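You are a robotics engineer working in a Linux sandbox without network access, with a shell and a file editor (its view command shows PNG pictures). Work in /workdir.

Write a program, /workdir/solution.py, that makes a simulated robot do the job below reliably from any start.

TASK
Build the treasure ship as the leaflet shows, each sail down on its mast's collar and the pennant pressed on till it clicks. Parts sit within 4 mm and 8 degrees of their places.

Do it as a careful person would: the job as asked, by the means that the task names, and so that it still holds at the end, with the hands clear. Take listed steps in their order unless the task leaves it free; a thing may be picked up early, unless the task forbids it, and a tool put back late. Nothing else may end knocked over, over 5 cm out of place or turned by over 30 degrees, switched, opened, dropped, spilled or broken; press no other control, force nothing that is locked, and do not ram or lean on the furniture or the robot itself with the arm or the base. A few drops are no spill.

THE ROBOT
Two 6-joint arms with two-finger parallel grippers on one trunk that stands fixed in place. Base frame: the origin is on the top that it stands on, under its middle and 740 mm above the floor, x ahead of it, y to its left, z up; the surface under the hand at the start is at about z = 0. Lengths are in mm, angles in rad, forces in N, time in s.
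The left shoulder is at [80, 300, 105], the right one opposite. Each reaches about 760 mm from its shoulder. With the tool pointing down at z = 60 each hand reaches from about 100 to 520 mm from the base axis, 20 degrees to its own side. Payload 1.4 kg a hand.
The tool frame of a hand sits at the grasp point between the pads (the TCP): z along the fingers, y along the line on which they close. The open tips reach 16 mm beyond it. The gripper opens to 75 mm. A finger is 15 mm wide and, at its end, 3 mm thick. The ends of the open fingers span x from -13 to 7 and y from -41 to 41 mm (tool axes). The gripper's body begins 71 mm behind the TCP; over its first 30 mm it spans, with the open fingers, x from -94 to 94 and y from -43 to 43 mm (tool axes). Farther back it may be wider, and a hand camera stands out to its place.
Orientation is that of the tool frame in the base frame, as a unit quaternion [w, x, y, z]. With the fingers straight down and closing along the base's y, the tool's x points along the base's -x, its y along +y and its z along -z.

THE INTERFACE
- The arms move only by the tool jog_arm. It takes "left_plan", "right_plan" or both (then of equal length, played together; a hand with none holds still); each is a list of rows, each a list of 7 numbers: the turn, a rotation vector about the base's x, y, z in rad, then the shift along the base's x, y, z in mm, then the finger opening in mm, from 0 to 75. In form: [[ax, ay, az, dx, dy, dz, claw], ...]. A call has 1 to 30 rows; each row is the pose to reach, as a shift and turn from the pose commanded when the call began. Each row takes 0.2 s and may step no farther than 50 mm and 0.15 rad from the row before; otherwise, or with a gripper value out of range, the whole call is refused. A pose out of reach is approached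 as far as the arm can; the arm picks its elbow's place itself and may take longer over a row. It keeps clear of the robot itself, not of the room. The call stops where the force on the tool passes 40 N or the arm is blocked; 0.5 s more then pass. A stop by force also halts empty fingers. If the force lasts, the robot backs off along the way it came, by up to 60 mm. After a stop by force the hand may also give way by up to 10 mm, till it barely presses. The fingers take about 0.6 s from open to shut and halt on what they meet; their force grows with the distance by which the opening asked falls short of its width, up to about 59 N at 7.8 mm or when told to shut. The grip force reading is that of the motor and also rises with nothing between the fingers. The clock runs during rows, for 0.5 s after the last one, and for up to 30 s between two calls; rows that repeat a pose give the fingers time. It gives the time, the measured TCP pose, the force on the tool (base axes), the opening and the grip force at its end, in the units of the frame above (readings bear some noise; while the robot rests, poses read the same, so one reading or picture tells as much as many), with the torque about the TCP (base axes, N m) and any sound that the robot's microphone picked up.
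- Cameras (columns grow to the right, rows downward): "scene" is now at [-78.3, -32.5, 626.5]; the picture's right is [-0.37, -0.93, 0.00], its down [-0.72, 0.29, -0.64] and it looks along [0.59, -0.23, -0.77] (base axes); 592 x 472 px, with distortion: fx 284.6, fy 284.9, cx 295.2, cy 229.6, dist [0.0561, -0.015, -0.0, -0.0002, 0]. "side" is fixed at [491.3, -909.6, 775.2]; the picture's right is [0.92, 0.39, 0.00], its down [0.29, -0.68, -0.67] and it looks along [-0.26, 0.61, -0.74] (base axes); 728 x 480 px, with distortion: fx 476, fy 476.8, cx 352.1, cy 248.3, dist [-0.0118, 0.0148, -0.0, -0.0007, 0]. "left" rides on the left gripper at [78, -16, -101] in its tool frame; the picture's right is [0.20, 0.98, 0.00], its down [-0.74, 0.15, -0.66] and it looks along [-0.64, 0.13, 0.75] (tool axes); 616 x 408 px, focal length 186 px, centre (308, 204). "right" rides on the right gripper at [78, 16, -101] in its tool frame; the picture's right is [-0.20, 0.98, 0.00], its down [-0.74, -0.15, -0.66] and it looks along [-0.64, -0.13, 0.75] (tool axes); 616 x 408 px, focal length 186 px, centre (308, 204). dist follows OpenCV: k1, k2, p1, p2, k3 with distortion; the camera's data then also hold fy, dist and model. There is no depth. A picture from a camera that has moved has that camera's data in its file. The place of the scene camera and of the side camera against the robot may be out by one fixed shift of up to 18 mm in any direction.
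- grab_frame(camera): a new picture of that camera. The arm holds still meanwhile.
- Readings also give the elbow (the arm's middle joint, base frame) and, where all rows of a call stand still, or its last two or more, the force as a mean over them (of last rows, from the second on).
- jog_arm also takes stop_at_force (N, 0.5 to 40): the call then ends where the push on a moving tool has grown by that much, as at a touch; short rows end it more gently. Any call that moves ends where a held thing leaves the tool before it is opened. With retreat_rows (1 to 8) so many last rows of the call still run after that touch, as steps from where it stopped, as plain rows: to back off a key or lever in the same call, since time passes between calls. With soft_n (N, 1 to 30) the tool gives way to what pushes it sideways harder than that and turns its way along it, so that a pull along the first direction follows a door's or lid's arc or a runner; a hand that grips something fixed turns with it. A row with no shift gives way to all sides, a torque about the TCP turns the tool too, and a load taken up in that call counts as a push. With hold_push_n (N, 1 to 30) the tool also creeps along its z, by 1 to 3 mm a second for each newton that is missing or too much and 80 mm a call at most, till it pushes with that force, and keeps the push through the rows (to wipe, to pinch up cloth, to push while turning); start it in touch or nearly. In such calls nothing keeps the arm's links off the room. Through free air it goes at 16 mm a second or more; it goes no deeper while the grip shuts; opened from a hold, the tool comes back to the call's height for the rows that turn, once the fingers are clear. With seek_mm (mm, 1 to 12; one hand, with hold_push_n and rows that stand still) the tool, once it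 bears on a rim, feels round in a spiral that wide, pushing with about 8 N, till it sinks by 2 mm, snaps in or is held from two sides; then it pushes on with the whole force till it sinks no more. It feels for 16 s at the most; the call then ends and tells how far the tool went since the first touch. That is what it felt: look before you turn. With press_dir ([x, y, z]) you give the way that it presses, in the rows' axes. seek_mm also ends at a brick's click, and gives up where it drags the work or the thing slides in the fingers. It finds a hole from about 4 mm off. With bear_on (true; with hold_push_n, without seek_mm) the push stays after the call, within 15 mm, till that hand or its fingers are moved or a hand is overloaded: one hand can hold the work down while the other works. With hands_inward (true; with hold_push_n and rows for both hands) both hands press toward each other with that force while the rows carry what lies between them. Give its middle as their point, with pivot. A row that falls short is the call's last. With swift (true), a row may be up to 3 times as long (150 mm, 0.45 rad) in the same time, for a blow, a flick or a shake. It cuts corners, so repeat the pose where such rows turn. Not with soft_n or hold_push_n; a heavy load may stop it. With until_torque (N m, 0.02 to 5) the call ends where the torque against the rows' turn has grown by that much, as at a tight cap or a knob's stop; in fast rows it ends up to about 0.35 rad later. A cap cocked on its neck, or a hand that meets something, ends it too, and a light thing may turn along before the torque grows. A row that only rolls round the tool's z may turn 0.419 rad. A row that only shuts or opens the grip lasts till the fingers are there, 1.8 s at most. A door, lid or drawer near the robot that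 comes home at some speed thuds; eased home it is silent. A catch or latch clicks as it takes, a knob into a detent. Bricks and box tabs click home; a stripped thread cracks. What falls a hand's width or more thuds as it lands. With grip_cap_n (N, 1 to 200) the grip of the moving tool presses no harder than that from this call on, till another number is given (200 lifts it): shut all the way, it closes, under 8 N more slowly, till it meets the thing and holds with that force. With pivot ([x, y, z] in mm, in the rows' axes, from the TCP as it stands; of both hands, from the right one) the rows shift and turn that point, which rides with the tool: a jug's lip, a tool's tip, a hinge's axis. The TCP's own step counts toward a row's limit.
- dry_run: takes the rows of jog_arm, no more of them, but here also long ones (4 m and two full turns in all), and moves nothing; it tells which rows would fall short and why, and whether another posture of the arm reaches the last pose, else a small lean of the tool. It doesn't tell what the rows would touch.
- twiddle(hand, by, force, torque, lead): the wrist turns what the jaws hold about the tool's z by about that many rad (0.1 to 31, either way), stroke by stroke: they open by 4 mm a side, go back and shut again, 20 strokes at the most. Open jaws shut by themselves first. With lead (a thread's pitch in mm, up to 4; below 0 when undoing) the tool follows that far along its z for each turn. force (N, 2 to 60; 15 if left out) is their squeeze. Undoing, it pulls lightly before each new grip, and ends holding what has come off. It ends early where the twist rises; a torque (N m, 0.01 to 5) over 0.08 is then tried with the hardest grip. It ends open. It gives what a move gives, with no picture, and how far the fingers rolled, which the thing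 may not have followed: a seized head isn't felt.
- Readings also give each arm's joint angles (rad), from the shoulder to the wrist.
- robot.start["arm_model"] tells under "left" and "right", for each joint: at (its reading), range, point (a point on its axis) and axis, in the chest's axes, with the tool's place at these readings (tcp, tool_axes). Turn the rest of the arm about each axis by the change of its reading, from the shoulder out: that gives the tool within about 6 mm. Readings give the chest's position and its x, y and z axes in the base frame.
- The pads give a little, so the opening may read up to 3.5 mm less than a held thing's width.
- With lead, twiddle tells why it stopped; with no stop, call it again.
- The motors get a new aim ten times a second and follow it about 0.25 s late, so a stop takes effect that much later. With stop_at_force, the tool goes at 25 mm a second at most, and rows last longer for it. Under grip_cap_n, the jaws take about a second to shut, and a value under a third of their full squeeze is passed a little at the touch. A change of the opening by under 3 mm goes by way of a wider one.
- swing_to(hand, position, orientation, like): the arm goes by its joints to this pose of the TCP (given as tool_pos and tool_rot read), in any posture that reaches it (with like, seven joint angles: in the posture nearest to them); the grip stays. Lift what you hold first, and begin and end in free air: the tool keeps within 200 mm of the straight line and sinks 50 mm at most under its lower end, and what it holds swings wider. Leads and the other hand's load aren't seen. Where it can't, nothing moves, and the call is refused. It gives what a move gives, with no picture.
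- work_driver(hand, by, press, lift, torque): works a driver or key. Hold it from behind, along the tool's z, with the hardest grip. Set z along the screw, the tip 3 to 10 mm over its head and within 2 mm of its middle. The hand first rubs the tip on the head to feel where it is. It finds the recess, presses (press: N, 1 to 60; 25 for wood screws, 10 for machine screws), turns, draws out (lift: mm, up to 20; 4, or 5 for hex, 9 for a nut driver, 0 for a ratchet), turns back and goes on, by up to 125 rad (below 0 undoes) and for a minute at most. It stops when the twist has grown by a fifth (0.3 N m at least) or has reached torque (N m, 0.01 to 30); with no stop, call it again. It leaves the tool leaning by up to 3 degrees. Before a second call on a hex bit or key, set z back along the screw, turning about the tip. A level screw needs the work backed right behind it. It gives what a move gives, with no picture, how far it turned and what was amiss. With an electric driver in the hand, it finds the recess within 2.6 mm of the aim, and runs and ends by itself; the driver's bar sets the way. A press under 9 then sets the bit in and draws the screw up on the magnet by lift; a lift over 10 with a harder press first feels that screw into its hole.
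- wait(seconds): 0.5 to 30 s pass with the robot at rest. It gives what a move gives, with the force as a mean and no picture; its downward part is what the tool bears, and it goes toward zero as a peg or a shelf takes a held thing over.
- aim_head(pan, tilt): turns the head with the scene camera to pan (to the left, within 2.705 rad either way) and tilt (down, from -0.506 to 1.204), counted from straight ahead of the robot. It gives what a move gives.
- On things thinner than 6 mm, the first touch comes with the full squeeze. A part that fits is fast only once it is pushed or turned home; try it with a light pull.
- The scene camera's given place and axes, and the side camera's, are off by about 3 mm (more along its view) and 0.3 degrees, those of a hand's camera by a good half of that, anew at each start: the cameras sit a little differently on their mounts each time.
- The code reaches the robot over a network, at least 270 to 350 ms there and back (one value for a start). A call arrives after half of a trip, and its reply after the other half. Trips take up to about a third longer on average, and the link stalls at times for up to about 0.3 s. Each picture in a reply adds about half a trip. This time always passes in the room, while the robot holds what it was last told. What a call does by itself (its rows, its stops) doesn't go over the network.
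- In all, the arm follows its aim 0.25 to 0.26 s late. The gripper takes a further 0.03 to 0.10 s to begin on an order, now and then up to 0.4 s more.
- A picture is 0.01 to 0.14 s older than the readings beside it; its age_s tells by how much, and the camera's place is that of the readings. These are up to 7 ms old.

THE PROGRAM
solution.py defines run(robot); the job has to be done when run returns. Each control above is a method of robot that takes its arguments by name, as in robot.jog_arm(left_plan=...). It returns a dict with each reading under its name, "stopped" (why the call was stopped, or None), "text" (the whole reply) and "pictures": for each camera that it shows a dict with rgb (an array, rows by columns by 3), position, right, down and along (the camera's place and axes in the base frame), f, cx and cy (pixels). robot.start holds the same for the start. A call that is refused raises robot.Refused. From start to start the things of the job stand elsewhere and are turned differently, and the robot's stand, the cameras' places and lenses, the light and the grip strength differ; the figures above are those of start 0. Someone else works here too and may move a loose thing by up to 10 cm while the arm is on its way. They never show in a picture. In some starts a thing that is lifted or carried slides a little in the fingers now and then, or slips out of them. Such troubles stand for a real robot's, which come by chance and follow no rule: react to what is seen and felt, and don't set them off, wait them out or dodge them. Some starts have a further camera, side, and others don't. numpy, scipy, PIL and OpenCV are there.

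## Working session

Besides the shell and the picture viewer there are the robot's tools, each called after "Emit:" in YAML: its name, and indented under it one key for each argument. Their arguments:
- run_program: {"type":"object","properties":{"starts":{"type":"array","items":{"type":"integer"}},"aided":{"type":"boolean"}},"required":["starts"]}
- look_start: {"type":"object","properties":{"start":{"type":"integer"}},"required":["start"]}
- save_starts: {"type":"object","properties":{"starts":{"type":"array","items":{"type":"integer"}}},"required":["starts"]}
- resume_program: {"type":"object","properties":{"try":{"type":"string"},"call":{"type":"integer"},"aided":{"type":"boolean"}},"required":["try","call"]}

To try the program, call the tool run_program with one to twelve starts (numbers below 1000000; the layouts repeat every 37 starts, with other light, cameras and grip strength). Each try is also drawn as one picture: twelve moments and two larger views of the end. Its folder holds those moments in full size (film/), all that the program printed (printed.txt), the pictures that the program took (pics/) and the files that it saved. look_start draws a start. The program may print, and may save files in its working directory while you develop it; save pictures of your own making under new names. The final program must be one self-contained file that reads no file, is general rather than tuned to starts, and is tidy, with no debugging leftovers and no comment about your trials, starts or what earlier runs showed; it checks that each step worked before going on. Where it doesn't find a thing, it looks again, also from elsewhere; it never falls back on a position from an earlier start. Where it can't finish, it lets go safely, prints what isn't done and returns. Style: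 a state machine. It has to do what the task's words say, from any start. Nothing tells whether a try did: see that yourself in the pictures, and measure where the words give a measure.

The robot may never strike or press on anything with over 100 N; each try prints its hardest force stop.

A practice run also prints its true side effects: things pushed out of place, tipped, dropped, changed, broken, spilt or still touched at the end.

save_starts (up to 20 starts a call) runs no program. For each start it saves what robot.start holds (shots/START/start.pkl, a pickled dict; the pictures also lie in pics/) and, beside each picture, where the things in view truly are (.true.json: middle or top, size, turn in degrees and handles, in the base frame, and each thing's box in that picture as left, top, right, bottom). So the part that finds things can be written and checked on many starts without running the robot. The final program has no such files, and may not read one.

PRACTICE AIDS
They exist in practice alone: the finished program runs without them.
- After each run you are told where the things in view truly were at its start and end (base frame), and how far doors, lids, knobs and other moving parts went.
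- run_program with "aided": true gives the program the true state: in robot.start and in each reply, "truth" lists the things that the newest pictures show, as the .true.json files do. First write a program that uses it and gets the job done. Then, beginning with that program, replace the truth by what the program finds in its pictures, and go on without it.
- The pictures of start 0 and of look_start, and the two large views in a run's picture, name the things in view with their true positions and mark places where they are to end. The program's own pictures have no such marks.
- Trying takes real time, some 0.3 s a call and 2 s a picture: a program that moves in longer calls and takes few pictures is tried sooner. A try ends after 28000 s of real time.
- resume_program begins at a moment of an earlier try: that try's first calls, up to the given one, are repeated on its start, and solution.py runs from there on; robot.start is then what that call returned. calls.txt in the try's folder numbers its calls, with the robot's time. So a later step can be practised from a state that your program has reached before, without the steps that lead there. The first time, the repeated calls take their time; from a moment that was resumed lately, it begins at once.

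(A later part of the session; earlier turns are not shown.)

```bash
cd /workdir; cat src/10_geometry.py src/20_arm.py src/30_space.py
```

```text
import functools
import itertools
import math
from collections import namedtuple

import cv2
import numpy as np
from scipy import ndimage
from scipy.spatial import ConvexHull
from scipy.spatial.transform import Rotation

# --------------------------------------------------------------------------
# Geometry. Poses are 4 x 4 matrices in mm; most helpers also take stacks.
# --------------------------------------------------------------------------

DEG = math.pi / 180
X, Y, Z = np.eye(3)


def shift(*offset):
    offset = np.asarray(offset[0] if len(offset) == 1 else offset, float)
    pose = np.tile(np.eye(4), offset.shape[:-1] + (1, 1))
    pose[..., :3, 3] = offset
    return pose


def turn(axis, angle):
    """A rotation about the coordinate axis with this index."""
    angle = np.asarray(angle, float)
    pose = np.tile(np.eye(4), angle.shape + (1, 1))
    i, j = (axis + 1) % 3, (axis + 2) % 3
    pose[..., i, i] = pose[..., j, j] = np.cos(angle)
    pose[..., j, i] = np.sin(angle)
    pose[..., i, j] = -pose[..., j, i]
    return pose


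def make_pose(position, rotation):
    pose = shift(position)
    pose[..., :3, :3] = rotation
    return pose


def inverse(pose):
    back = np.swapaxes(pose[..., :3, :3], -1, -2)
    return make_pose(-(back @ pose[..., :3, 3:])[..., 0], back)


def apply(pose, points):
    points = np.asarray(points, float)
    if points.ndim == 1:
        return pose[..., :3, :3] @ points + pose[..., :3, 3]
    return points @ np.swapaxes(pose[..., :3, :3], -1, -2) + pose[..., None, :3, 3]


def rotation(vector):
    return cv2.Rodrigues(np.asarray(vector, float))[0]


def rotation_vector(matrix):
    return Rotation.from_matrix(matrix[..., :3, :3]).as_rotvec()


def nudged(pose, step):
    """The pose shifted by step[:3] and turned about its origin by step[3:], in base axes."""
    return make_pose(pose[:3, 3] + step[:3], rotation(step[3:]) @ pose[:3, :3])


def difference(pose, origin):
    """The step that takes origin to pose."""
    return np.r_[pose[:3, 3] - origin[:3, 3], rotation_vector(pose[:3, :3] @ origin[:3, :3].T)]


def norm(vector):
    return np.linalg.norm(vector, axis=-1)


def unit(vector):
    return vector / np.maximum(norm(vector), 1e-9)[..., None]


def wrap(angle):
    return (angle + math.pi) % (2 * math.pi) - math.pi


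def heading(pose):
    return np.arctan2(pose[..., 1, 0], pose[..., 0, 0])


def lean(pose):
    return np.arccos(np.clip(pose[..., 2, 2], -1, 1))


def cross_matrix(vector):
    return np.cross(np.eye(3), np.asarray(vector)[..., None, :])
# --------------------------------------------------------------------------
# The arm: kinematics and shape. Joint angles are counted as on the right arm.
# --------------------------------------------------------------------------

SIDES = {"left": 1, "right": -1}
JOINT_LOW = np.array([-2.58, -1.535, 0.30, -1.535, -1.535, -2.059])
JOINT_HIGH = np.array([2.58, 2.059, 3.05, 1.535, 1.535, 2.059])
JOINT_AXES = ((2, 1), (1, 1), (1, 1), (1, 1), (2, -1), (0, 1))
SHOULDER, UPPER_ARM, FOREARM, WRIST = (20, 0, 105), 264.0, (245, 0, 60), 74.0
TOOL = shift(166.1, 0, -44.0) @ turn(1, math.pi / 2)
LINKS = (shift(*SHOULDER), shift(0, 0, UPPER_ARM) @ turn(1, -math.pi / 2), shift(*FOREARM),
         shift(WRIST, 0, 0), np.eye(4), TOOL)
WIDE_OPEN = 75.0


def arm_base(side):
    return np.array([60.0, 300.0 * SIDES[side], 0.0])


def link_frames(side, joints):
    """The frame behind each joint, and last the tool's."""
    joints = np.asarray(joints, float)
    pose, frames = shift(arm_base(side)), []
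    for i, (axis, sign) in enumerate(JOINT_AXES):
        frames.append(pose @ turn(axis, sign * joints[..., i]))
        pose = frames[-1] @ LINKS[i]
    return frames + [pose]


def forward(side, joints):
    return link_frames(side, joints)[-1]


def jacobian(side, joints):
    frames = link_frames(side, joints)
    axes = np.array([sign * frame[:3, axis] for frame, (axis, sign) in zip(frames, JOINT_AXES)])
    levers = frames[-1][:3, 3] - np.array([frame[:3, 3] for frame in frames[:6]])
    return np.vstack([np.cross(axes, levers).T, axes.T])


def solve_joints(side, pose):
    """The joint angles for tool poses, and the least room to a joint limit (below 0: out of reach)."""
    wrist = pose @ inverse(TOOL)
    offset = wrist[..., :3, 3] - arm_base(side)
    swing = np.arctan2(offset[..., 1], offset[..., 0])
    axes = turn(2, -swing) @ wrist
    pitch = np.arctan2(-axes[..., 2, 0], axes[..., 0, 0])
    pitch = wrap(pitch - math.pi / 2) + math.pi / 2
    sway = -np.arcsin(np.clip(axes[..., 1, 0], -1, 1))
    rest = turn(2, sway) @ turn(1, -pitch) @ axes
    roll = np.arctan2(rest[..., 2, 1], rest[..., 1, 1])
    out = norm(offset[..., :2]) - SHOULDER[0] - WRIST * np.cos(pitch)
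    up = offset[..., 2] - SHOULDER[2] + WRIST * np.sin(pitch)
    fore, crook = math.hypot(FOREARM[0], FOREARM[2]), math.atan2(FOREARM[2], FOREARM[0])
    cosine = (out ** 2 + up ** 2 - UPPER_ARM ** 2 - fore ** 2) / (2 * UPPER_ARM * fore)
    bend = np.arccos(np.clip(cosine, -1, 1))
    lift = np.arctan2(out, up) - np.arctan2(fore * np.sin(bend), UPPER_ARM + fore * np.cos(bend))
    elbow = bend + crook
    joints = np.stack([swing, lift, elbow, pitch + math.pi / 2 - lift - elbow, sway, roll], -1)
    return joints, np.minimum(joints - JOINT_LOW, JOINT_HIGH - joints).min(-1)


def tool_pose(position, azimuth, pitch):
    """The tool pointing down, raised by pitch toward the azimuth."""
    return shift(position) @ turn(2, azimuth) @ turn(1, math.pi - np.asarray(pitch))


def camera_mount(side):
    s = SIDES[side]
    along = unit(np.array([-0.6433, 0.1328 * s, 0.7540]))
    right = unit(np.cross(along, Z))
    return make_pose([77.65, -16.0 * s, -101.15], np.array([right, np.cross(along, right), along]).T)


# A finger's sections, from its root to its tip: z, the x of its slanted edge, the y of its inner and outer face.
FINGER = np.array([(-53, -66.3, 3.5, 24.2), (-11.5, -28.6, 0.8, 7.4), (15, -6, 0.1, 2.7)])
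FINGER_EDGE = 6.2


def finger_section(z):
    return np.interp(z, FINGER[:, 0], FINGER[:, 1]), np.interp(z, FINGER[:, 0], FINGER[:, 3])


def finger_balls():
    """One finger as balls (x, z, radius) that touch the plane of its pad."""
    for z in (14.4, 9.5, 3, -5, -15, -27, -41, -55):
        edge, thickness = finger_section(z)
        for x in np.linspace(edge + thickness / 2, FINGER_EDGE - thickness / 2, 3 if z > 5 else 4):
            yield x, z, thickness / 2


FINGER_BALLS = np.array(list(finger_balls()) + [(-80, -57, 12)])
PALM_BALLS = np.array([(x, y, -76, 17) for x in (-80, -56, -31, -6) for y in (-30, 0, 30)]
                      + [(-44, 0, z, 32) for z in (-110, -140, -170)] + [(-82, 0, -98, 16)])


def hand_balls(side, opening):
    """Balls (x, y, z, radius) in the tool frame that cover the gripper and its camera."""
    x, z, r = FINGER_BALLS.T
    s = SIDES[side]
    fingers = [np.c_[x, sign * (opening / 2 + r), z, r] for sign in (1, -1)]
    stalk = [(x, -s * (x + 44) * 0.14, -120, 8) for x in (0, 15, 30, 45, 60)]
    camera = [(86 + 2 * k * s, -18 * s + 10 * k, -112, 18) for k in (-1, 1)]
    return np.vstack(fingers + [PALM_BALLS, stalk, camera])


LINK_BALLS = {1: np.array([(0, 0, z, r) for z, r in ((70, 36), (125, 36), (180, 42), (230, 52), (264, 55))]),
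              2: np.array([(x, 0, 60, r) for x, r in ((30, 52), (85, 36), (135, 34), (185, 34), (245, 44))]),
              3: np.array([(25, 0, 45, 38), (74, 0, 62, 40)])}


def carried(pose, balls):
    points = apply(pose, balls[:, :3])
    return np.concatenate([points, np.broadcast_to(balls[:, 3:], points.shape[:-1] + (1,))], -1)


def link_balls(frames):
    return np.concatenate([carried(frames[i], balls) for i, balls in LINK_BALLS.items()], -2)
# --------------------------------------------------------------------------
# Free space and paths through it.
# --------------------------------------------------------------------------

HEAD_BALLS = np.array([(8, 0, 0, 56)] + [(10 - 0.22 * z, 0, z, 30) for z in range(50, 560, 45)] + [(-110, 0, 610, 70)])
FOOT_BALLS = np.array([(0, 0, 15, 48), (5, 0, 60, 48), (18, 0, 105, 52)])
FIXED_BALLS = np.vstack([HEAD_BALLS] + [carried(shift(arm_base(side)), FOOT_BALLS) for side in SIDES])
JOINT_WEIGHTS = np.array([400.0, 400, 350, 240, 170, 110])
NO_BALLS = np.zeros((0, 4))


def ball_gaps(balls, others):
    """For each ball, its gap to the nearest of the others."""
    a, b = balls[..., :3], others[..., :3]
    squared = (a * a).sum(-1)[..., None] + (b * b).sum(-1)[..., None, :] - 2 * a @ np.swapaxes(b, -1, -2)
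    return (np.sqrt(np.maximum(squared, 0)) - others[..., None, :, 3]).min(-1) - balls[..., 3]


def shape_gaps(balls, obstacles):
    """For each ball, its gap to the table and to obstacles, each a shape and its pose; 45 mm at most."""
    centres, radii = balls[..., :3].reshape(-1, 3), balls[..., 3].ravel()
    gaps = np.minimum(centres[:, 2] - radii, 45.0)
    for shape, pose in obstacles:
        corners, near = apply(pose, shape.corners), np.arange(len(gaps))
        for axis in (2, 1, 0):
            place, reach = centres[near, axis], radii[near] + gaps[near]
            near = near[(place - reach < corners[:, axis].max()) & (place + reach > corners[:, axis].min())]
        if len(near):
            gaps[near] = np.minimum(gaps[near], shape.distance(apply(inverse(pose), centres[near])) - radii[near])
    return gaps.reshape(balls.shape[:-1])


class Space:
    """What one arm, with its gripper and what that holds, has to keep clear of."""

    def __init__(self, side, hand, obstacles, other_arm=NO_BALLS):
        self.side, self.hand, self.obstacles = side, hand, obstacles
        self.others = np.vstack([FIXED_BALLS, other_arm])
        own_foot = norm(self.others[:, :2] - arm_base(side)[:2]) < 25
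        self.beyond_foot = self.others[~own_foot]

    def gaps(self, joints):
        """The gap of each ball of the hand, then of the links."""
        frames = link_frames(self.side, joints)
        hand, links = carried(frames[-1], self.hand), link_balls(frames)
        to_robot = np.minimum(ball_gaps(hand, self.others) - 5, ball_gaps(hand, links[..., :5, :]))
        return np.concatenate([np.minimum(shape_gaps(hand, self.obstacles), to_robot),
                               np.minimum(shape_gaps(links, self.obstacles), ball_gaps(links, self.beyond_foot)) - 5], -1)

    def gap(self, joints):
        return self.gaps(joints).min(-1)

    def path(self, start, goal, margin=28.0):
        """Joint waypoints from start to goal, or None. The margin tapers toward tight ends."""
        ends = np.array([start, goal])
        end_gaps, end_places = self.gap(ends), forward(self.side, ends)[:, :3, 3]

        def free(a, b):
            line = np.linspace(a, b, int(norm((b - a) * JOINT_WEIGHTS) / 16) + 2)
            for joints in (line[::5], line):
                away = norm(forward(self.side, joints)[:, None, :3, 3] - end_places)
                if (self.gap(joints) < np.minimum(margin, (end_gaps - 3 + 0.15 * away).min(1))).any():
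                    return False
            return True

        if free(start, goal):
            return [start, goal]
        trees = ([[start]], [[goal]])
        chance = np.random.default_rng(0)
        for attempt in range(250):
            via = self.stopover(start, goal, chance, min(1.0, (attempt + 3) / 40))
            if via is None:
                continue
            joined = []
            for tree in trees:
                for branch in sorted(tree, key=lambda b: norm((b[-1] - via) * JOINT_WEIGHTS))[:2]:
                    if free(branch[-1], via):
                        tree.append(branch + [via])
                        joined.append(branch)
                        break
            if len(joined) == 2:
                rest, route = joined[0][1:] + [via] + joined[1][::-1], [start]
                while rest:
                    far = next((i for i in range(len(rest) - 1, 0, -1) if free(route[-1], rest[i])), 0)
                    route, rest = route + [rest[far]], rest[far + 1:]
                return route
        return None

    def stopover(self, start, goal, chance, spread):
        """A free posture between two others and above them."""
        between = start + np.clip(chance.uniform(-0.4, 1.4), 0, 1) * (goal - start)
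        raised = np.r_[between[0], -0.6, 1.6, 1.0, 0, between[5]]
        via = between + chance.uniform(0, spread) * (raised - between) + chance.normal(0, 0.25 * spread, 6)
        via = np.clip(via, JOINT_LOW + 0.1, JOINT_HIGH - 0.1)
        return via if self.gap(via) > 15 else None
```

```bash
cd /workdir; cat src/40_shapes.py src/45_parts.py
```

```text
# --------------------------------------------------------------------------
# Shapes: convex solids and painted lines, sampled along their edges.
# --------------------------------------------------------------------------

PAINTS = {"any": (90, 90, 90), "deck": (150, 126, 85), "red": (95, 30, 25), "wood": (78, 55, 35), "brown": (56, 37, 22),
          "yellow": (140, 117, 33), "green": (38, 85, 62), "blue": (21, 41, 80), "white": (130, 128, 106),
          "canvas": (96, 85, 64), "dark": (37, 27, 20), "felt": (40, 52, 76)}
PAINT = {name: i for i, name in enumerate(PAINTS)}
OUTLINE, CREASE, BORDER, DARK_INSIDE, DARK_LINE = range(5)
Solid = namedtuple("Solid", "rings paints bevel")  # A convex stack of rings; a paint for each band and for the top.
Mark = namedtuple("Mark", "points normals kind paint")


def rectangle(length, width, x=0.0, y=0.0):
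    return np.array([(1, -1), (1, 1), (-1, 1), (-1, -1)]) * (length / 2, width / 2) + (x, y)


def circle(diameter, x=0.0, y=0.0, corners=20):
    angles = np.arange(corners) * 2 * math.pi / corners
    return np.c_[np.cos(angles), np.sin(angles)] * diameter / 2 + (x, y)


def level(outline, z):
    return np.insert(np.asarray(outline, float), 2, z, axis=1)


def upright(outline, y):
    return np.insert(np.asarray(outline, float), 1, y, axis=1)


def stack(rings, paints, bevel=0.0):
    paints = [paints] * len(rings) if isinstance(paints, str) else paints
    return Solid(np.array([level(outline, z) for outline, z in rings]), paints, bevel)


def prism(outline, low, high, paint, bevel=0.0):
    return stack([(outline, low), (outline, high)], paint, bevel)


def plate(outline, front, back, paint, bevel=0.0):
    return Solid(np.array([upright(outline, front), upright(outline, back)]), [paint] * 2, bevel)


def loop(points, normals, kind, paint):
    """A closed painted line; a dark patch lies to its left as seen against the normal."""
    normals = np.broadcast_to(normals, points.shape)
    return Mark(np.vstack([points, points[:1]]), np.vstack([normals, normals[:1]]), kind, paint)


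def faces_of(solid):
    """Corners, outward normal and paint of each side, band by band, then of the bottom and of the top."""
    rings, middle = solid.rings, solid.rings.mean((0, 1))
    sides = [(np.array([low[i - 1], low[i], high[i], high[i - 1]]), paint)
             for low, high, paint in zip(rings, rings[1:], solid.paints) for i in range(len(low))]
    faces = []
    for corners, paint in sides + [(rings[0], solid.paints[0]), (rings[-1], solid.paints[-1])]:
        normal = unit(np.cross(corners, np.roll(corners, -1, 0)).sum(0))
        faces.append((corners, normal * np.sign(normal @ (corners.mean(0) - middle)), PAINT[paint]))
    return faces


def along(a, b, pitch):
    """Points spread over a segment, its direction, and the length that each point stands for."""
    length = norm(b - a)
    count = max(1, int(length / pitch + 0.437))
    return a + (b - a) * (np.arange(count)[:, None] + 0.5) / count, unit(b - a), length / count


class Shape:
    def __init__(self, solids, marks=(), pitch=1.5):
        self.solids = solids
        self.faces = [faces_of(solid) for solid in solids]
        planes = [np.array([np.r_[n, (c @ n).max()] for c, n, _ in faces]) for faces in self.faces]
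        self.planes, self.starts = np.vstack(planes), np.cumsum([0] + [len(p) for p in planes[:-1]])
        self.corners = np.vstack([solid.rings.reshape(-1, 3) for solid in solids])
        self.boxes = np.array([(solid.rings.min((0, 1)), solid.rings.max((0, 1))) for solid in solids])
        self.low, self.high = self.corners.min(0), self.corners.max(0)
        self.middle, self.radius = (self.low + self.high) / 2, norm(self.high - self.low) / 2
        rows = [row for i in range(len(solids)) for row in self.solid_edges(i, pitch)]
        for mark in marks:
            for i in range(len(mark.points) - 1):
                points, direction, length = along(mark.points[i], mark.points[i + 1], pitch)
                normal = unit(np.broadcast_to(mark.normals, mark.points.shape)[i:i + 2].sum(0))
                rows += [(p, direction, (normal, normal), (PAINT[mark.paint],) * 2, mark.kind, 0.0, length) for p in points]
        (self.points, self.directions, self.normals, self.paints, self.kinds, self.bevels,
         self.lengths) = (np.array(column) for column in zip(*rows))
        self.skin, self.skin_normals, self.skin_paints = self.surface()

    def inside(self, points):
        """For each point and solid, whether it lies within."""
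        return np.maximum.reduceat(points @ self.planes[:, :3].T - self.planes[:, 3], self.starts, axis=1) < 0

    def distance(self, points):
        """How far points are from the shape at least."""
        by_faces = np.maximum.reduceat(points @ self.planes[:, :3].T - self.planes[:, 3], self.starts, axis=1)
        beyond = np.maximum(self.boxes[:, 0] - points[:, None], points[:, None] - self.boxes[:, 1])
        return np.where(by_faces > 0, np.maximum(by_faces, norm(np.maximum(beyond, 0))), by_faces).min(1)

    def solid_edges(self, index, pitch):
        solid, faces = self.solids[index], self.faces[index]
        rings, (layers, count, _) = solid.rings, solid.rings.shape
        foreign = np.array([other.paints[-1] != solid.paints[0] for other in self.solids])
        edges = []
        for r, i in itertools.product(range(layers), range(count)):
            side = r * count + i
            edges.append((rings[r, i - 1], rings[r, i], (side - count if r else -2, side if r < layers - 1 else -1)))
            if r < layers - 1:
                edges.append((rings[r, i], rings[r + 1, i], (side, r * count + (i + 1) % count)))
        for a, b, pair in edges:
            points, direction, length = along(a, b, pitch)
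            normals, paints = [faces[k][1] for k in pair], [faces[k][2] for k in pair]
            kind = BORDER if paints[0] != paints[1] else CREASE if normals[0] @ normals[1] < 0.72 else OUTLINE
            covers = [self.inside(points + 0.3 * unit(faces[k][0].mean(0) - points) + 0.1 * faces[k][1]) for k in pair]
            for point, *cover in zip(points, *covers):
                bare = [k for k in (0, 1) if not cover[k].any()]
                if len(bare) == 2:
                    yield point, direction, normals, paints, kind, solid.bevel, length
                elif bare and (cover[1 - bare[0]] & foreign)[:index].any():
                    yield point, direction, [normals[bare[0]]] * 2, [paints[bare[0]]] * 2, BORDER, 0.0, length

    def surface(self, count=260):
        """Points spread over the outside, with their normals and paints."""
        triangles = [(c[[0, i, i + 1]], n, p) for faces in self.faces for c, n, p in faces for i in range(1, len(c) - 1)]
        corners, normals, paints = (np.array(column) for column in zip(*triangles))
        area = norm(np.cross(corners[:, 1] - corners[:, 0], corners[:, 2] - corners[:, 0]))
        chance = np.random.default_rng(0)
        pick = chance.choice(len(area), count, p=area / area.sum())
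        points = (chance.dirichlet((1, 1, 1), count)[..., None] * corners[pick]).sum(1)
        bare = ~self.inside(points + 0.2 * normals[pick]).any(1)
        return points[bare], normals[pick][bare], paints[pick][bare]

    def hides(self, points, eye, grown):
        """Whether the shape, grown by so many mm, stands between the eye and each point."""
        normals = self.planes[:, :3]
        height = points @ normals.T - self.planes[:, 3] - grown
        climb = (eye - points) @ normals.T
        crossing = -height / np.where(np.abs(climb) < 1e-9, 1e-9, climb)
        enter = np.maximum.reduceat(np.where(climb < -1e-9, crossing, 0.0), self.starts, axis=1)
        leave = np.minimum.reduceat(np.where(climb < -1e-9, 1.0, crossing), self.starts, axis=1)
        return (enter < leave).any(1)

    def edges_seen_from(self, eye):
        """Index, place, kind, paint and the way to that paint, for the edge points that an eye sees."""
        sight = unit(eye - self.points)
        facing = (self.normals * sight[:, None]).sum(-1)
        outline = (facing[:, 0] > 0) != (facing[:, 1] > 0)
        index = np.flatnonzero(outline | ((facing.min(1) > 0.12) & (self.kinds != OUTLINE)))
        index = index[~self.hides(self.points[index] + sight[index], eye, -0.15)]
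        sight, outline, normals, direction = sight[index], outline[index], self.normals[index], self.directions[index]
        rows, front = np.arange(len(index)), facing[index].argmax(1)
        ridge, across = normals.sum(1), unit(np.cross(direction, sight))
        outward = np.where(outline[:, None], ridge, normals[rows, 1 - front] - normals[rows, front])
        across *= np.where((across * outward).sum(1) < -1e-9, -1, 1)[:, None]
        core = self.points[index] - self.bevels[index, None] * ridge / (1.001 + normals.prod(1).sum(1))[:, None]
        points = core + self.bevels[index, None] * np.where(outline[:, None], across, unit(ridge))
        kinds = np.where(outline, OUTLINE, self.kinds[index])
        return index, points, kinds, self.paints[index, front], np.where((kinds == DARK_INSIDE)[:, None], across, -across)
# --------------------------------------------------------------------------
# The kit. A part's frame lies under the axis along which it goes in, x toward the bow.
# --------------------------------------------------------------------------

DECK, TRAY_FLOOR = 40.0, 8.0
SLOT_X, MIZZEN_X, CABIN_X, CHEST_X, MAIN_X, BARREL_X, FORE_X = -127.85, -105.8, -68.75, -13.8, 20.25, 54.25, 94.25
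Pinch = namedtuple("Pinch", "point axis width cost")


class Kind:
    """A sort of thing: its shape, in how many turns about z it looks alike, and where it can be pinched."""

    ROUND = 24

    def __init__(self, name, shape, folds=1, pinches=()):
        self.name, self.shape, self.folds, self.pinches = name, shape, folds, pinches
        self.symmetries = turn(2, np.arange(folds) * 2 * math.pi / folds)
        cells = np.unique(np.round(np.vstack([shape.corners, shape.skin]) / 14), axis=0, return_index=True)[1]
        self.balls = np.insert(np.vstack([shape.corners, shape.skin])[cells], 3, 6.0, axis=1)

    def rests(self):
        """The poses in which it can lie on the floor at the origin, the upright one first."""
        bodies = [ConvexHull(solid.rings.reshape(-1, 3)) for solid in self.shape.solids]
        centre = np.average([body.points.mean(0) for body in bodies], axis=0, weights=[body.volume for body in bodies])
        planes = ConvexHull(self.shape.corners - centre).equations
        downs = [-Z]
        for *down, offset in planes:
            beside = (planes[:, :3] @ down < 0.9999) & (planes[:, :3] @ down > 0)
            slant = np.sqrt(1 - (planes[beside, :3] @ down) ** 2)
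            footing = ((planes[beside, :3] @ down * offset - planes[beside, 3]) / slant).min(initial=9)
            if footing > 0.5 and ((self.symmetries[:, :3, :3] @ down) @ np.transpose(downs)).max() < 0.93:
                downs.append(np.array(down))
        poses = [turn(1, math.acos(-np.clip(d[2], -1, 1))) @ turn(2, -math.atan2(d[1], d[0] + 1e-9)) for d in downs]
        return [shift(*-apply(pose, self.shape.middle)[:2], -apply(pose, self.shape.corners)[:, 2].min()) @ pose for pose in poses]


def hull_kind():
    half = [(-140.4, 26.9), (-105.2, 37.6), (-45.4, 42.6), (44, 41.5), (94.2, 30.4), (129.3, 15.7)]
    outline = np.array([(x, -y) for x, y in half] + half[::-1])
    body = stack([(outline * (0.88, 0.8), 0), (outline, 15.3), (outline, 29.3), (outline, DECK)], ["any", "brown", "red", "deck"], 1.0)
    bow = stack([([(110.5, -22.8), (128.6, -17.2), (128.6, 17.2), (110.5, 22.8)], DECK), (rectangle(7.9, 27.8, 137.2), 58.2)], "red")
    pins = [prism(circle(5.9, CABIN_X, y, 12), DECK, DECK + 7.4, "wood", 0.6) for y in (-14, 14)]
    holes = [rectangle(12, 7.7, SLOT_X), circle(9.7, MIZZEN_X), rectangle(30, 42.1, CHEST_X), circle(11.5, MAIN_X),
             circle(22.4, BARREL_X, 20), circle(22.4, BARREL_X, -20), circle(9.7, FORE_X)]
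    return Kind("hull", Shape([body, bow] + pins, [loop(level(hole, DECK), Z, DARK_INSIDE, "deck") for hole in holes], 2.0))


def barrel_kind():
    rim = circle(19.8)
    hoops = [loop(level(rim, z), level(unit(rim), 0), DARK_LINE, "wood") for z in (5.6, 11.6, 17.6, 23.6)]
    return Kind("barrel", Shape([prism(rim, 0, 29.5, "wood", 1.5)], hoops), Kind.ROUND,
                [Pinch((0, 0, 22), Y, 20, 0), Pinch((0, 0, 16), Y, 20, 0)])


def chest_kind():
    arc = [(13.9, 19.4), (12.1, 23.6), (7, 27)]
    lid = plate(arc + [(0, 28.2)] + [(-x, z) for x, z in arc[::-1]], -20, 20, "yellow", 0.8)
    return Kind("chest", Shape([prism(rectangle(27.8, 39.9), 0, 19.4, "brown", 0.3), lid]), 2,
                [Pinch((0, 0, 19), Y, 40, 0), Pinch((0, 0, 16), X, 28, 1.5), Pinch((0, 0, 10), X, 28, 0)]
                + [Pinch((0, y, 13), X, 28, 1.5) for y in (-10, 10)])


def cabin_kind():
    marks = [loop(level(rectangle(27.2, 37), 26.5), Z, BORDER, "white")]
    for quarter in range(4):
        wall, (half, places) = turn(2, quarter * math.pi / 2), ((26.1, (-9, 9)), (21, (-13, 0, 13)))[quarter % 2]
        marks += [loop(apply(wall, upright(rectangle(8.8, 7.9, x, 13.8), -half)), apply(wall, -Y), DARK_INSIDE, "white") for x in places]
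    return Kind("cabin", Shape([prism(rectangle(42, 52.2), 0, 26.5, "white", 0.35)], marks), 2,
                [Pinch((0, 0, 16), X, 42, 0), Pinch((0, 0, 16), Y, 52, 0.2)])


def roof_kind():
    eave = rectangle(47.9, 55.9)
    solids = [prism(rectangle(25, 35), 0, 7.7, "green", 0.8), stack([(eave, 7.7), (eave, 13.7), (rectangle(3, 28.3), 26)], "green", 0.7)]
    return Kind("roof", Shape(solids), 2, [Pinch((0, 0, 11), X, 48, 0), Pinch((0, 0, 11), Y, 56, 0.3)])


def rudder_kind():
    pieces = [rectangle(30.7, 21.7, -7.35, 44.75), rectangle(9.4, 17.7, 0, 25.05),
              [(-35, 0), (-15.2, 0), (-15.2, 38.2), (-22.7, 38.2), (-35, 28.3)]]
    pinches = [Pinch((x, 0, z), Y, 6, cost) for x, z, cost in ((-6, 46, 0), (-16, 46, 0.3), (1, 49, 0.4), (-26, 24, 1), (-25, 9, 1))]
    return Kind("rudder", Shape([plate(piece, -3, 3, "blue", 0.85) for piece in pieces]), 1,
                pinches + [Pinch((-7.35, 0, 47), X, 30.7, 1), Pinch((-25.1, 0, 8), X, 19.8, 2)])


def mast_kind(name, diameter, collar, length):
    shaft, tip = circle(diameter - 0.2), circle(diameter - 3.3)
    solids = [stack([(tip, 0), (shaft, 3.5), (shaft, length - 3.8), (tip, length - 0.3)], "wood", 0.3),
              prism(circle(diameter + 6.5), collar - 4, collar - 0.1, "dark", 0.6)]
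    heights = [collar - 25] + list(np.linspace(collar + 20, length - 8, 4))
    return Kind(name, Shape(solids), Kind.ROUND, [Pinch((0, 0, z), Y, diameter, abs(z - collar - 20) / 60) for z in heights])


def sail_kind(name, paint, mast, fore, aft, height):
    outline = np.array([(fore / aft, 0), (fore / aft, 0.8), (-0.45, 1), (-0.85, 0.8), (-1, 0.42), (-0.94, 0)]) * (aft, height)
    ring, back, upper = mast + 8, mast / 2 + 6.45, 0.62 * height
    solids, marks = [plate(outline, back - 2.85, back, paint, 0.4)], []
    for z in (0, upper):
        solids.append(prism(circle(ring), z, z + 9.8, "wood", 0.3))
        marks.append(loop(level(circle(mast + 0.7), z + 9.8), Z, BORDER, "any"))
    for i, (length, rise) in enumerate(((0.91, 0.055), (0.94, 0.117), (0.91, 0.187), (0.84, 0.264), (0.63, 0.349))):
        seam = np.array([(0, 0), (-length * (fore + aft), length * rise * height)]) + (fore - 1, (0.131 + 0.137 * i) * height)
        marks += [Mark(upright(seam, back - 2.85), -Y, DARK_LINE, paint), Mark(upright(seam, back), Y, DARK_LINE, paint)]
    pinches = [Pinch((-u * aft, back - 1.45, v * height), Y, 3, 0) for u, v in ((0.5, 0.82), (0.72, 0.68), (0.78, 0.42), (0.5, 0.55))]
    pinches += [Pinch((0, (back - ring / 2) / 2, upper + 5), Y, back + ring / 2, 0.5), Pinch((0, 0, upper + 5), X, ring, 2.5)]
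    return Kind(name, Shape(solids, marks), 1, pinches)


def pennant_kind():
    cap = stack([(circle(15.9), 0), (circle(15.9), 21.9), (circle(10), 26.1)], "yellow", 0.55)
    flag = plate([(-7, 9.2), (-7, 23.8), (-34, 17.1)], -1, 1, "yellow")
    pinches = [Pinch((0, 0, 15), turn(2, a * DEG)[:3, 1], 16, 0) for a in range(-45, 46, 15)]
    return Kind("pennant", Shape([cap, flag], pitch=1.0), 1, pinches + [Pinch((0, 0, 4), X, 16, 2)])


def tray_kind(name, fittings):
    rims = [prism(rectangle(250, 5, 0, y), 0, 13.6, "deck") for y in (-127.5, 127.5)]
    rims += [prism(rectangle(5, 259.8, x), 0.1, 13.5, "deck") for x in (-122.4, 122.4)]
    fittings = [prism(outline, TRAY_FLOOR, top, "wood", 0.5) for outline, top in fittings]
    return Kind(name, Shape([prism(rectangle(249, 259), 0.5, TRAY_FLOOR, "felt")] + rims + fittings, pitch=3.0))


def leaflet_kind():
    board = stack([(rectangle(421, 4, 0, -95), 5), (rectangle(421, 4, 0, 90), 269)], "white")
    return Kind("leaflet", Shape([board], pitch=5.0))


@functools.lru_cache(maxsize=None)
def gripper_shape(opening):
    """The gripper as its camera sees it; only the outlines of the fingers count as edges."""
    solids = [prism(rectangle(106, 110, -42), -90, -48, "any"), prism(rectangle(66, 66, -44), -200, -90, "any")]
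    for sign in (1, -1):
        rings = [(np.array([(x, inner), (FINGER_EDGE, inner), (FINGER_EDGE, outer), (x, outer)]) * (1, sign) + (0, sign * opening / 2), z)
                 for z, x, inner, outer in FINGER]
        solids += [stack(rings[:2], "any"), stack(rings[1:], "any")]
    shape = Shape(solids, pitch=2.5)
    shape.lengths *= (shape.points[:, 2] > -38) & ((np.abs(shape.directions[:, 2]) > 0.1) | (shape.points[:, 2] > 14))
    shape.kinds[:] = OUTLINE
    return shape


HULL, BARREL, CHEST, CABIN, ROOF = hull_kind(), barrel_kind(), chest_kind(), cabin_kind(), roof_kind()
RUDDER, PENNANT, LEAFLET = rudder_kind(), pennant_kind(), leaflet_kind()
SHORT_MAST, TALL_MAST = mast_kind("short mast", 8, 66, 146), mast_kind("tall mast", 10, 84, 200)
SMALL_SAIL = sail_kind("small sail", "canvas", 8, 12.9, 45.8, 74)
LARGE_SAIL = sail_kind("large sail", "red", 10, 17.9, 72.1, 100)
RIGGING_TRAY = tray_kind("rigging tray", [(rectangle(180, 30, 0, 85), 25.8)]
                         + [(circle(7, x, y, 10), 23) for x, y in ((-10, 5), (-40, -75), (75, -75))])
CARGO_TRAY = tray_kind("cargo tray", [(rectangle(50, 22, -65, 70), 23.5)])

# A step of the leaflet: the part, the step whose part bears it (None: the hull), its seat on that,
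# and the heights over the seat at which something of it enters a hole or goes over a mast.
Step = namedtuple("Step", "name kind bearer seat entries")
STEPS = (Step("port barrel", BARREL, None, (BARREL_X, 20, DECK - 10), (10,)),
         Step("starboard barrel", BARREL, None, (BARREL_X, -20, DECK - 10), (10,)),
         Step("chest", CHEST, None, (CHEST_X, 0, DECK - 10), (10,)),
         Step("cabin", CABIN, None, (CABIN_X, 0, DECK), (8,)),
         Step("roof", ROOF, "cabin", (0, 0, 20), (8,)),
         Step("rudder", RUDDER, None, (SLOT_X, 0, DECK - 34), (34, 18)),
         Step("aft mast", SHORT_MAST, None, (MIZZEN_X, 0, DECK - 20), (20,)),
         Step("tall mast", TALL_MAST, None, (MAIN_X, 0, DECK - 20), (20,)),
         Step("fore mast", SHORT_MAST, None, (FORE_X, 0, DECK - 20), (20,)),
         Step("aft sail", SMALL_SAIL, "aft mast", (0, 0, 66), (80, 34)),
         Step("fore sail", SMALL_SAIL, "fore mast", (0, 0, 66), (80, 34)),
         Step("large sail", LARGE_SAIL, "tall mast", (0, 0, 84), (116, 54)),
         Step("pennant", PENNANT, "tall mast", (0, 0, 186), (14,)))
```

```bash
cd /workdir; cat src/50_sight.py src/55_belief.py
```

```text
# --------------------------------------------------------------------------
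# Sight: fitting the edges of shapes to pictures.
# --------------------------------------------------------------------------

EDGE_WEIGHTS = np.array([1.0, 0.3, 0.8, 1.2, 0.6])
Sighting = namedtuple("Sighting", "pose covariance quality count")


def spread(across, up, tilt, spin):
    """The covariance of a pose from its deviations in mm and degrees."""
    return np.diag(np.array([across, across, up, tilt * DEG, tilt * DEG, spin * DEG]) ** 2)


def hue_of(rgb):
    """Two log ratios of the colour channels, which shading leaves alone."""
    logs = np.log(np.asarray(rgb, np.float32) + 8)
    return np.stack([logs[..., 0] - logs[..., 1], logs[..., 1] - logs[..., 2]], -1)


PAINT_HUES = hue_of(list(PAINTS.values()))


def likeness(rgb, paints):
    """How well colours agree with paints, from 0 to 1."""
    seen, pure = hue_of(rgb), PAINT_HUES[paints]
    faded = pure * np.clip((seen * pure).sum(-1) / ((pure * pure).sum(-1) + 1e-6), 0.6, 1.2)[..., None]
    off = (seen - faded) / ((0.11, 0.15) + 0.12 * norm(pure)[..., None])
    return np.where(paints == PAINT["any"], 1.0, np.exp(-0.5 * (off ** 2).sum(-1)))


class View:
    """A picture without distortion, and the pose of the camera that took it."""

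    def __init__(self, picture):
        self.pose = make_pose(picture["position"], np.transpose([picture[axis] for axis in ("right", "down", "along")]))
        self.focal, self.centre = picture["f"], np.array([picture["cx"], picture["cy"]]) - 0.5
        rgb = np.asarray(picture["rgb"], np.float32)
        self.size = np.array(rgb.shape[1::-1])
        self.clear = np.ones(rgb.shape[:2], np.float32)
        if "dist" in picture:
            ideal = np.array([[self.focal, 0, self.centre[0]], [0, self.focal, self.centre[1]], [0, 0, 1]])
            lens = ideal.copy()
            lens[1, 1] = picture["fy"]
            maps = cv2.initUndistortRectifyMap(lens, np.array(picture["dist"], float), None, ideal, tuple(self.size), cv2.CV_32F)
            rgb = cv2.remap(rgb, *maps, cv2.INTER_CUBIC, borderMode=cv2.BORDER_REPLICATE).clip(0, 255)
            self.clear = cv2.remap(self.clear, *maps, cv2.INTER_NEAREST)
        self.rgb = cv2.GaussianBlur(rgb, (0, 0), 0.55)

    def project(self, points):
        """Pixels and depths of points in the base frame."""
        local = (points - self.pose[:3, 3]) @ self.pose[:3, :3]
        return local[..., :2] / np.maximum(local[..., 2:], 1.0) * self.focal + self.centre, local[..., 2]

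    def rays(self, pixels):
        return np.insert((pixels - self.centre) / self.focal, 2, 1.0, axis=-1) @ self.pose[:3, :3].T

    def sample(self, pixels, image=None):
        flat = pixels.reshape(len(pixels), -1, 2).astype(np.float32)
        image = self.rgb if image is None else image
        found = cv2.remap(image, flat, None, cv2.INTER_LINEAR, borderMode=cv2.BORDER_REPLICATE)
        return found.reshape(pixels.shape[:-1] + image.shape[2:])

    def shows(self, points, screens=()):
        """Which points lie in the picture and behind none of the screens, each a shape and its pose."""
        pixels, depth = self.project(points)
        shown = (depth > 25) & (pixels > 3).all(1) & (pixels < self.size - 4).all(1)
        if shown.any():
            shown &= self.sample(pixels, self.clear) > 0.99
            shown[shown] = unscreened(points[shown], self.pose[:3, 3], screens)
        return shown


def unscreened(points, eye, screens):
    free = np.ones(len(points), bool)
    for shape, pose in screens:
        close = free & (norm(np.cross(unit(points - eye), apply(pose, shape.middle) - eye)) < shape.radius + 2)
        if close.any():
            back = inverse(pose)
            lifted = points[close] + 3 * unit(eye - points[close])
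            free[close] = ~shape.hides(apply(back, lifted), apply(back, eye), 0.8)
    return free


class Edges:
    """The edges of a shape at one pose in one view, and the picture's edges that lie near them."""

    STEP, PEAKS, FEWEST = 0.5, 7, 8

    def __init__(self, view, shape, pose, screens):
        self.view = view
        index, points, kinds, paints, inward = shape.edges_seen_from(apply(inverse(pose), view.pose[:3, 3]))
        points = apply(pose, points)
        pixels, depth = view.project(points)
        tangents = (view.project(points + 0.01 * shape.directions[index] @ pose[:3, :3].T)[0] - pixels) * 100
        covered = np.cumsum(norm(tangents) * shape.lengths[index] * view.shows(points, screens))
        keep = np.flatnonzero(np.diff(covered // max(1.7, covered.max(initial=0) / 420), prepend=0))
        self.count, self.index, self.kinds, self.paints = len(keep), index[keep], kinds[keep], paints[keep]
        self.points, self.pixels, self.tangents = points[keep], pixels[keep], unit(tangents[keep])
        normals = self.tangents[:, ::-1] * (1, -1)
        paint_side = view.project(self.points + 0.1 * inward[keep] @ pose[:3, :3].T)[0] - self.pixels
        self.normals = normals * np.where((normals * paint_side).sum(1) < 0, -1, 1)[:, None]
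        slope = np.c_[self.normals * view.focal, -(self.normals * (self.pixels - view.centre)).sum(1)]
        slope = slope / depth[keep, None] @ view.pose[:3, :3].T
        self.jacobian = np.c_[slope, np.cross(self.points - pose[:3, 3], slope)]
        self.weights = EDGE_WEIGHTS[self.kinds]
        self.worth = 1 / (1 + self.weights.sum() / 45)
        self.leeway = max(0.8, 0.6 * view.focal / max(60, depth.mean()))

    def search(self, reach):
        """Find the strongest edges of the picture within so many pixels across each edge point."""
        steps = np.arange(-reach - 2, reach + 2.01, self.STEP)
        line = self.pixels[:, None] + steps[:, None] * self.normals[:, None]
        profile = sum(self.view.sample(line + k * self.tangents[:, None]) for k in (-1.0, 0.0, 1.0)) / 3
        grey = profile.mean(-1)
        change = profile[:, 5:-3] - profile[:, 3:-5]
        rise = change.mean(-1)
        response = np.sqrt(rise ** 2 + 2.5 * change.var(-1))
        response = np.where((self.kinds == DARK_INSIDE)[:, None], rise, response)
        valley = (grey[:, 1:-7] + grey[:, 7:-1]) / 2 - grey[:, 4:-4] - 0.3 * np.abs(grey[:, 1:-7] - grey[:, 7:-1])
        response = np.where((self.kinds == DARK_LINE)[:, None], valley, response)
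        before, peak, after = response[:, :-2], response[:, 1:-1], response[:, 2:]
        contrast = np.maximum(peak, 0) / (1.6 + 0.035 * grey[:, 5:-5])
        colour = likeness(profile[:, 8:-2], self.paints[:, None])
        strength = contrast ** 2 / (1 + contrast ** 2) * (0.25 + 0.75 * np.sqrt(colour)) * ((peak > before) & (peak >= after))
        offsets = steps[5:-5] + self.STEP * np.clip((after - before) / np.maximum(4 * peak - 2 * before - 2 * after, 1e-6), -1, 1)
        best = np.argsort(-strength, axis=1)[:, :self.PEAKS]
        self.strengths, self.offsets = np.take_along_axis(strength, best, 1), np.take_along_axis(offsets, best, 1)

    def match(self, moved, blur):
        """For edges moved by so many pixels: their support, where they are drawn to, and how firmly."""
        pull = self.strengths * np.exp(-0.5 * ((self.offsets - moved[..., None]) / blur) ** 2)
        total = pull.sum(-1) + 1e-9
        return pull.max(-1), (pull * self.offsets).sum(-1) / total, self.weights * total / (total + 0.25)

    def equations(self, step, blur):
        """The normal equations at each of several steps of the pose."""
        _, aim, firmness = self.match(step @ self.jacobian.T, blur)
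        weighted = self.jacobian.T * (firmness * self.worth / (0.45 * blur) ** 2)[..., None, :]
        return weighted @ self.jacobian, (weighted @ aim[..., None])[..., 0]

    def support(self, step, blur):
        return self.match(step @ self.jacobian.T, blur)[0] @ self.weights / self.weights.sum()


def fit_shape(view, shape, pose, covariance, screens=()):
    """Move a shape within its doubt till its edges agree with the picture."""
    prior, taken = np.linalg.inv(covariance), np.zeros(6)
    for widest in (12.0, 1.2, 0.5):
        edges = Edges(view, shape, nudged(pose, taken), screens)
        if edges.count < Edges.FEWEST:
            return Sighting(pose, covariance, 0.0, 0)
        doubt = float(np.clip(np.sqrt(((edges.jacobian @ covariance) * edges.jacobian).sum(1).mean()), 0.5, widest))
        edges.search(math.ceil(2.8 * doubt + 1.5))
        steps, blur = np.zeros((1, 6)), max(1.0, 0.3 * doubt)
        if widest > 2:
            draws = np.random.default_rng(0).normal(size=(int(60 + 50 * doubt), 6)) @ np.linalg.cholesky(covariance).T
            steps = np.vstack([steps, draws[np.argsort(-edges.support(draws, blur))[:14]]])
        for blur in np.geomspace(1.3 * blur, 0.7, 9 if widest > 2 else 5):
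            matrix, vector = edges.equations(steps, blur)
            steps = np.linalg.solve(matrix + prior, (vector - prior @ taken)[..., None])[..., 0]
        support = edges.support(steps, edges.leeway)
        best = np.argmax(support - 0.004 * (((steps + taken) @ prior) * (steps + taken)).sum(1))
        taken = difference(nudged(nudged(pose, taken), steps[best]), pose)
    return Sighting(nudged(pose, taken), np.linalg.inv(matrix[best] + prior), support[best], edges.count)
# --------------------------------------------------------------------------
# Belief: one Kalman filter over the things' poses and the robot's own errors.
# --------------------------------------------------------------------------


def carry_step(lever):
    """What a step of a pose does at the end of a lever fixed to it."""
    return np.block([[np.eye(3), -cross_matrix(lever)], [np.zeros((3, 3)), np.eye(3)]])


def in_base_axes(pose):
    return np.kron(np.eye(2), pose[:3, :3])


def about(pivot, pose, covariance):
    """The covariance of a pose whose doubt is given about a pivot."""
    lever = carry_step(pose[:3, 3] - pivot)
    return lever @ covariance @ lever.T


class World:
    pose = np.eye(4)

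    @staticmethod
    def effects(point):
        return []


class Node:
    """A pose that is known only so well, in the base frame or riding on another node."""

    def __init__(self, local, parent=World):
        self.local, self.parent = local, parent

    @property
    def pose(self):
        return self.parent.pose @ self.local

    def move(self, step):
        self.local = nudged(self.local, step)

    def own_effect(self):
        return np.eye(6)

    def effects(self, point):
        """For this node and those that bear it, how their unknowns move a pose at this point."""
        effect = carry_step(point - self.pose[:3, 3]) @ in_base_axes(self.parent.pose) @ self.own_effect()
        return [(self, effect)] + self.parent.effects(point)


class Linkage(Node):
    """The tool on the arm's foot. Each joint is off its reading by a constant and by its share of the load."""

    DOUBT = np.diag(np.array([1.0, 0.8, 0.8, 2.0, 2.0, 2.5, 0.1, 0.5, 0.6, 1.5, 1.5, 1.5]) * DEG) ** 2

    def __init__(self, side, foot):
        super().__init__(np.eye(4), foot)
        self.side, self.errors, self.joints = side, np.zeros(12), np.zeros(6)

    def shares(self, joints):
        return np.hstack([np.eye(6), np.diag(jacobian(self.side, joints)[2] / 300 + (0, 1, 1, 0, 0, 0))])

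    def read(self, joints):
        self.joints = joints
        self.local = shift(-arm_base(self.side)) @ forward(self.side, joints + self.shares(joints) @ self.errors)

    def reading_for(self, pose):
        """The joint readings at which the tool truly has this pose."""
        joints = solve_joints(self.side, shift(arm_base(self.side)) @ inverse(self.parent.pose) @ pose)[0]
        return joints - self.shares(joints) @ self.errors

    def move(self, step):
        self.errors = self.errors + step
        self.read(self.joints)

    def own_effect(self):
        return jacobian(self.side, self.joints) @ self.shares(self.joints)


class Belief:
    def __init__(self):
        self.slots, self.covariance = {}, np.zeros((0, 0))

    def reset(self, node, covariance):
        """Take a node in, or forget what was learnt about it."""
        if node not in self.slots:
            self.slots[node] = slice(len(self.covariance), len(self.covariance) + len(covariance))
            self.covariance = np.pad(self.covariance, (0, len(covariance)))
        self.covariance[self.slots[node]] = self.covariance[:, self.slots[node]] = 0
        self.loosen(node, covariance)
        return node

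    def loosen(self, node, covariance):
        self.covariance[self.slots[node], self.slots[node]] += covariance

    def fade(self, node, kept, covariance):
        """Keep only a share of what was learnt about a small error."""
        slot = self.slots[node]
        node.local = nudged(np.eye(4), kept * difference(node.local, np.eye(4)))
        self.covariance[slot] *= kept
        self.covariance[:, slot] *= kept
        self.loosen(node, (1 - kept ** 2) * covariance)

    def attach(self, node, parent):
        """Let a node ride on another from now on."""
        slot, matrix = self.slots[node], in_base_axes(parent.pose).T @ self.sensitivity(node, parent, node.pose[:3, 3])
        self.covariance[slot] = matrix @ self.covariance
        self.covariance[:, slot] = self.covariance @ matrix.T
        node.local, node.parent = inverse(parent.pose) @ node.pose, parent

    def sensitivity(self, node, other, point):
        matrix = np.zeros((6, len(self.covariance)))
        for sign, chain in ((1, node), (-1, other)):
            for link, effect in chain.effects(point):
                matrix[:, self.slots[link]] += sign * effect
        return matrix

    def doubt(self, node, other, point=None):
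        """The covariance of one node's pose against another's."""
        matrix = self.sensitivity(node, other, node.pose[:3, 3] if point is None else point)
        return matrix @ self.covariance @ matrix.T

    def learn(self, node, other, doubt, pose, covariance):
        """Take in that a node, sought with some doubt against another, was found at a pose."""
        matrix = self.sensitivity(node, other, node.pose[:3, 3])
        gain = self.covariance @ matrix.T @ np.linalg.inv(doubt)
        step = difference(pose, node.pose)
        wanted = inverse(other.pose) @ nudged(node.pose, matrix @ gain @ step)
        for _ in range(2):
            for link, slot in self.slots.items():
                link.move(gain[slot] @ step)
            step = difference(other.pose @ wanted, node.pose)
        self.covariance -= gain @ (doubt - covariance) @ gain.T
        self.covariance = (self.covariance + self.covariance.T) / 2


def sighting_slack(eye, pose, shape):
    """How far any one fit may be off, mostly along the line of sight."""
    middle = apply(pose, shape.middle)
    slack = spread(0.12, 0.12, 0.15 + 12 / shape.radius, 0.1 + 12 / shape.radius)
    slack[:3, :3] += np.outer(middle - eye, middle - eye) * (0.002 + 0.15 / shape.radius) ** 2
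    return about(middle, pose, slack)
```

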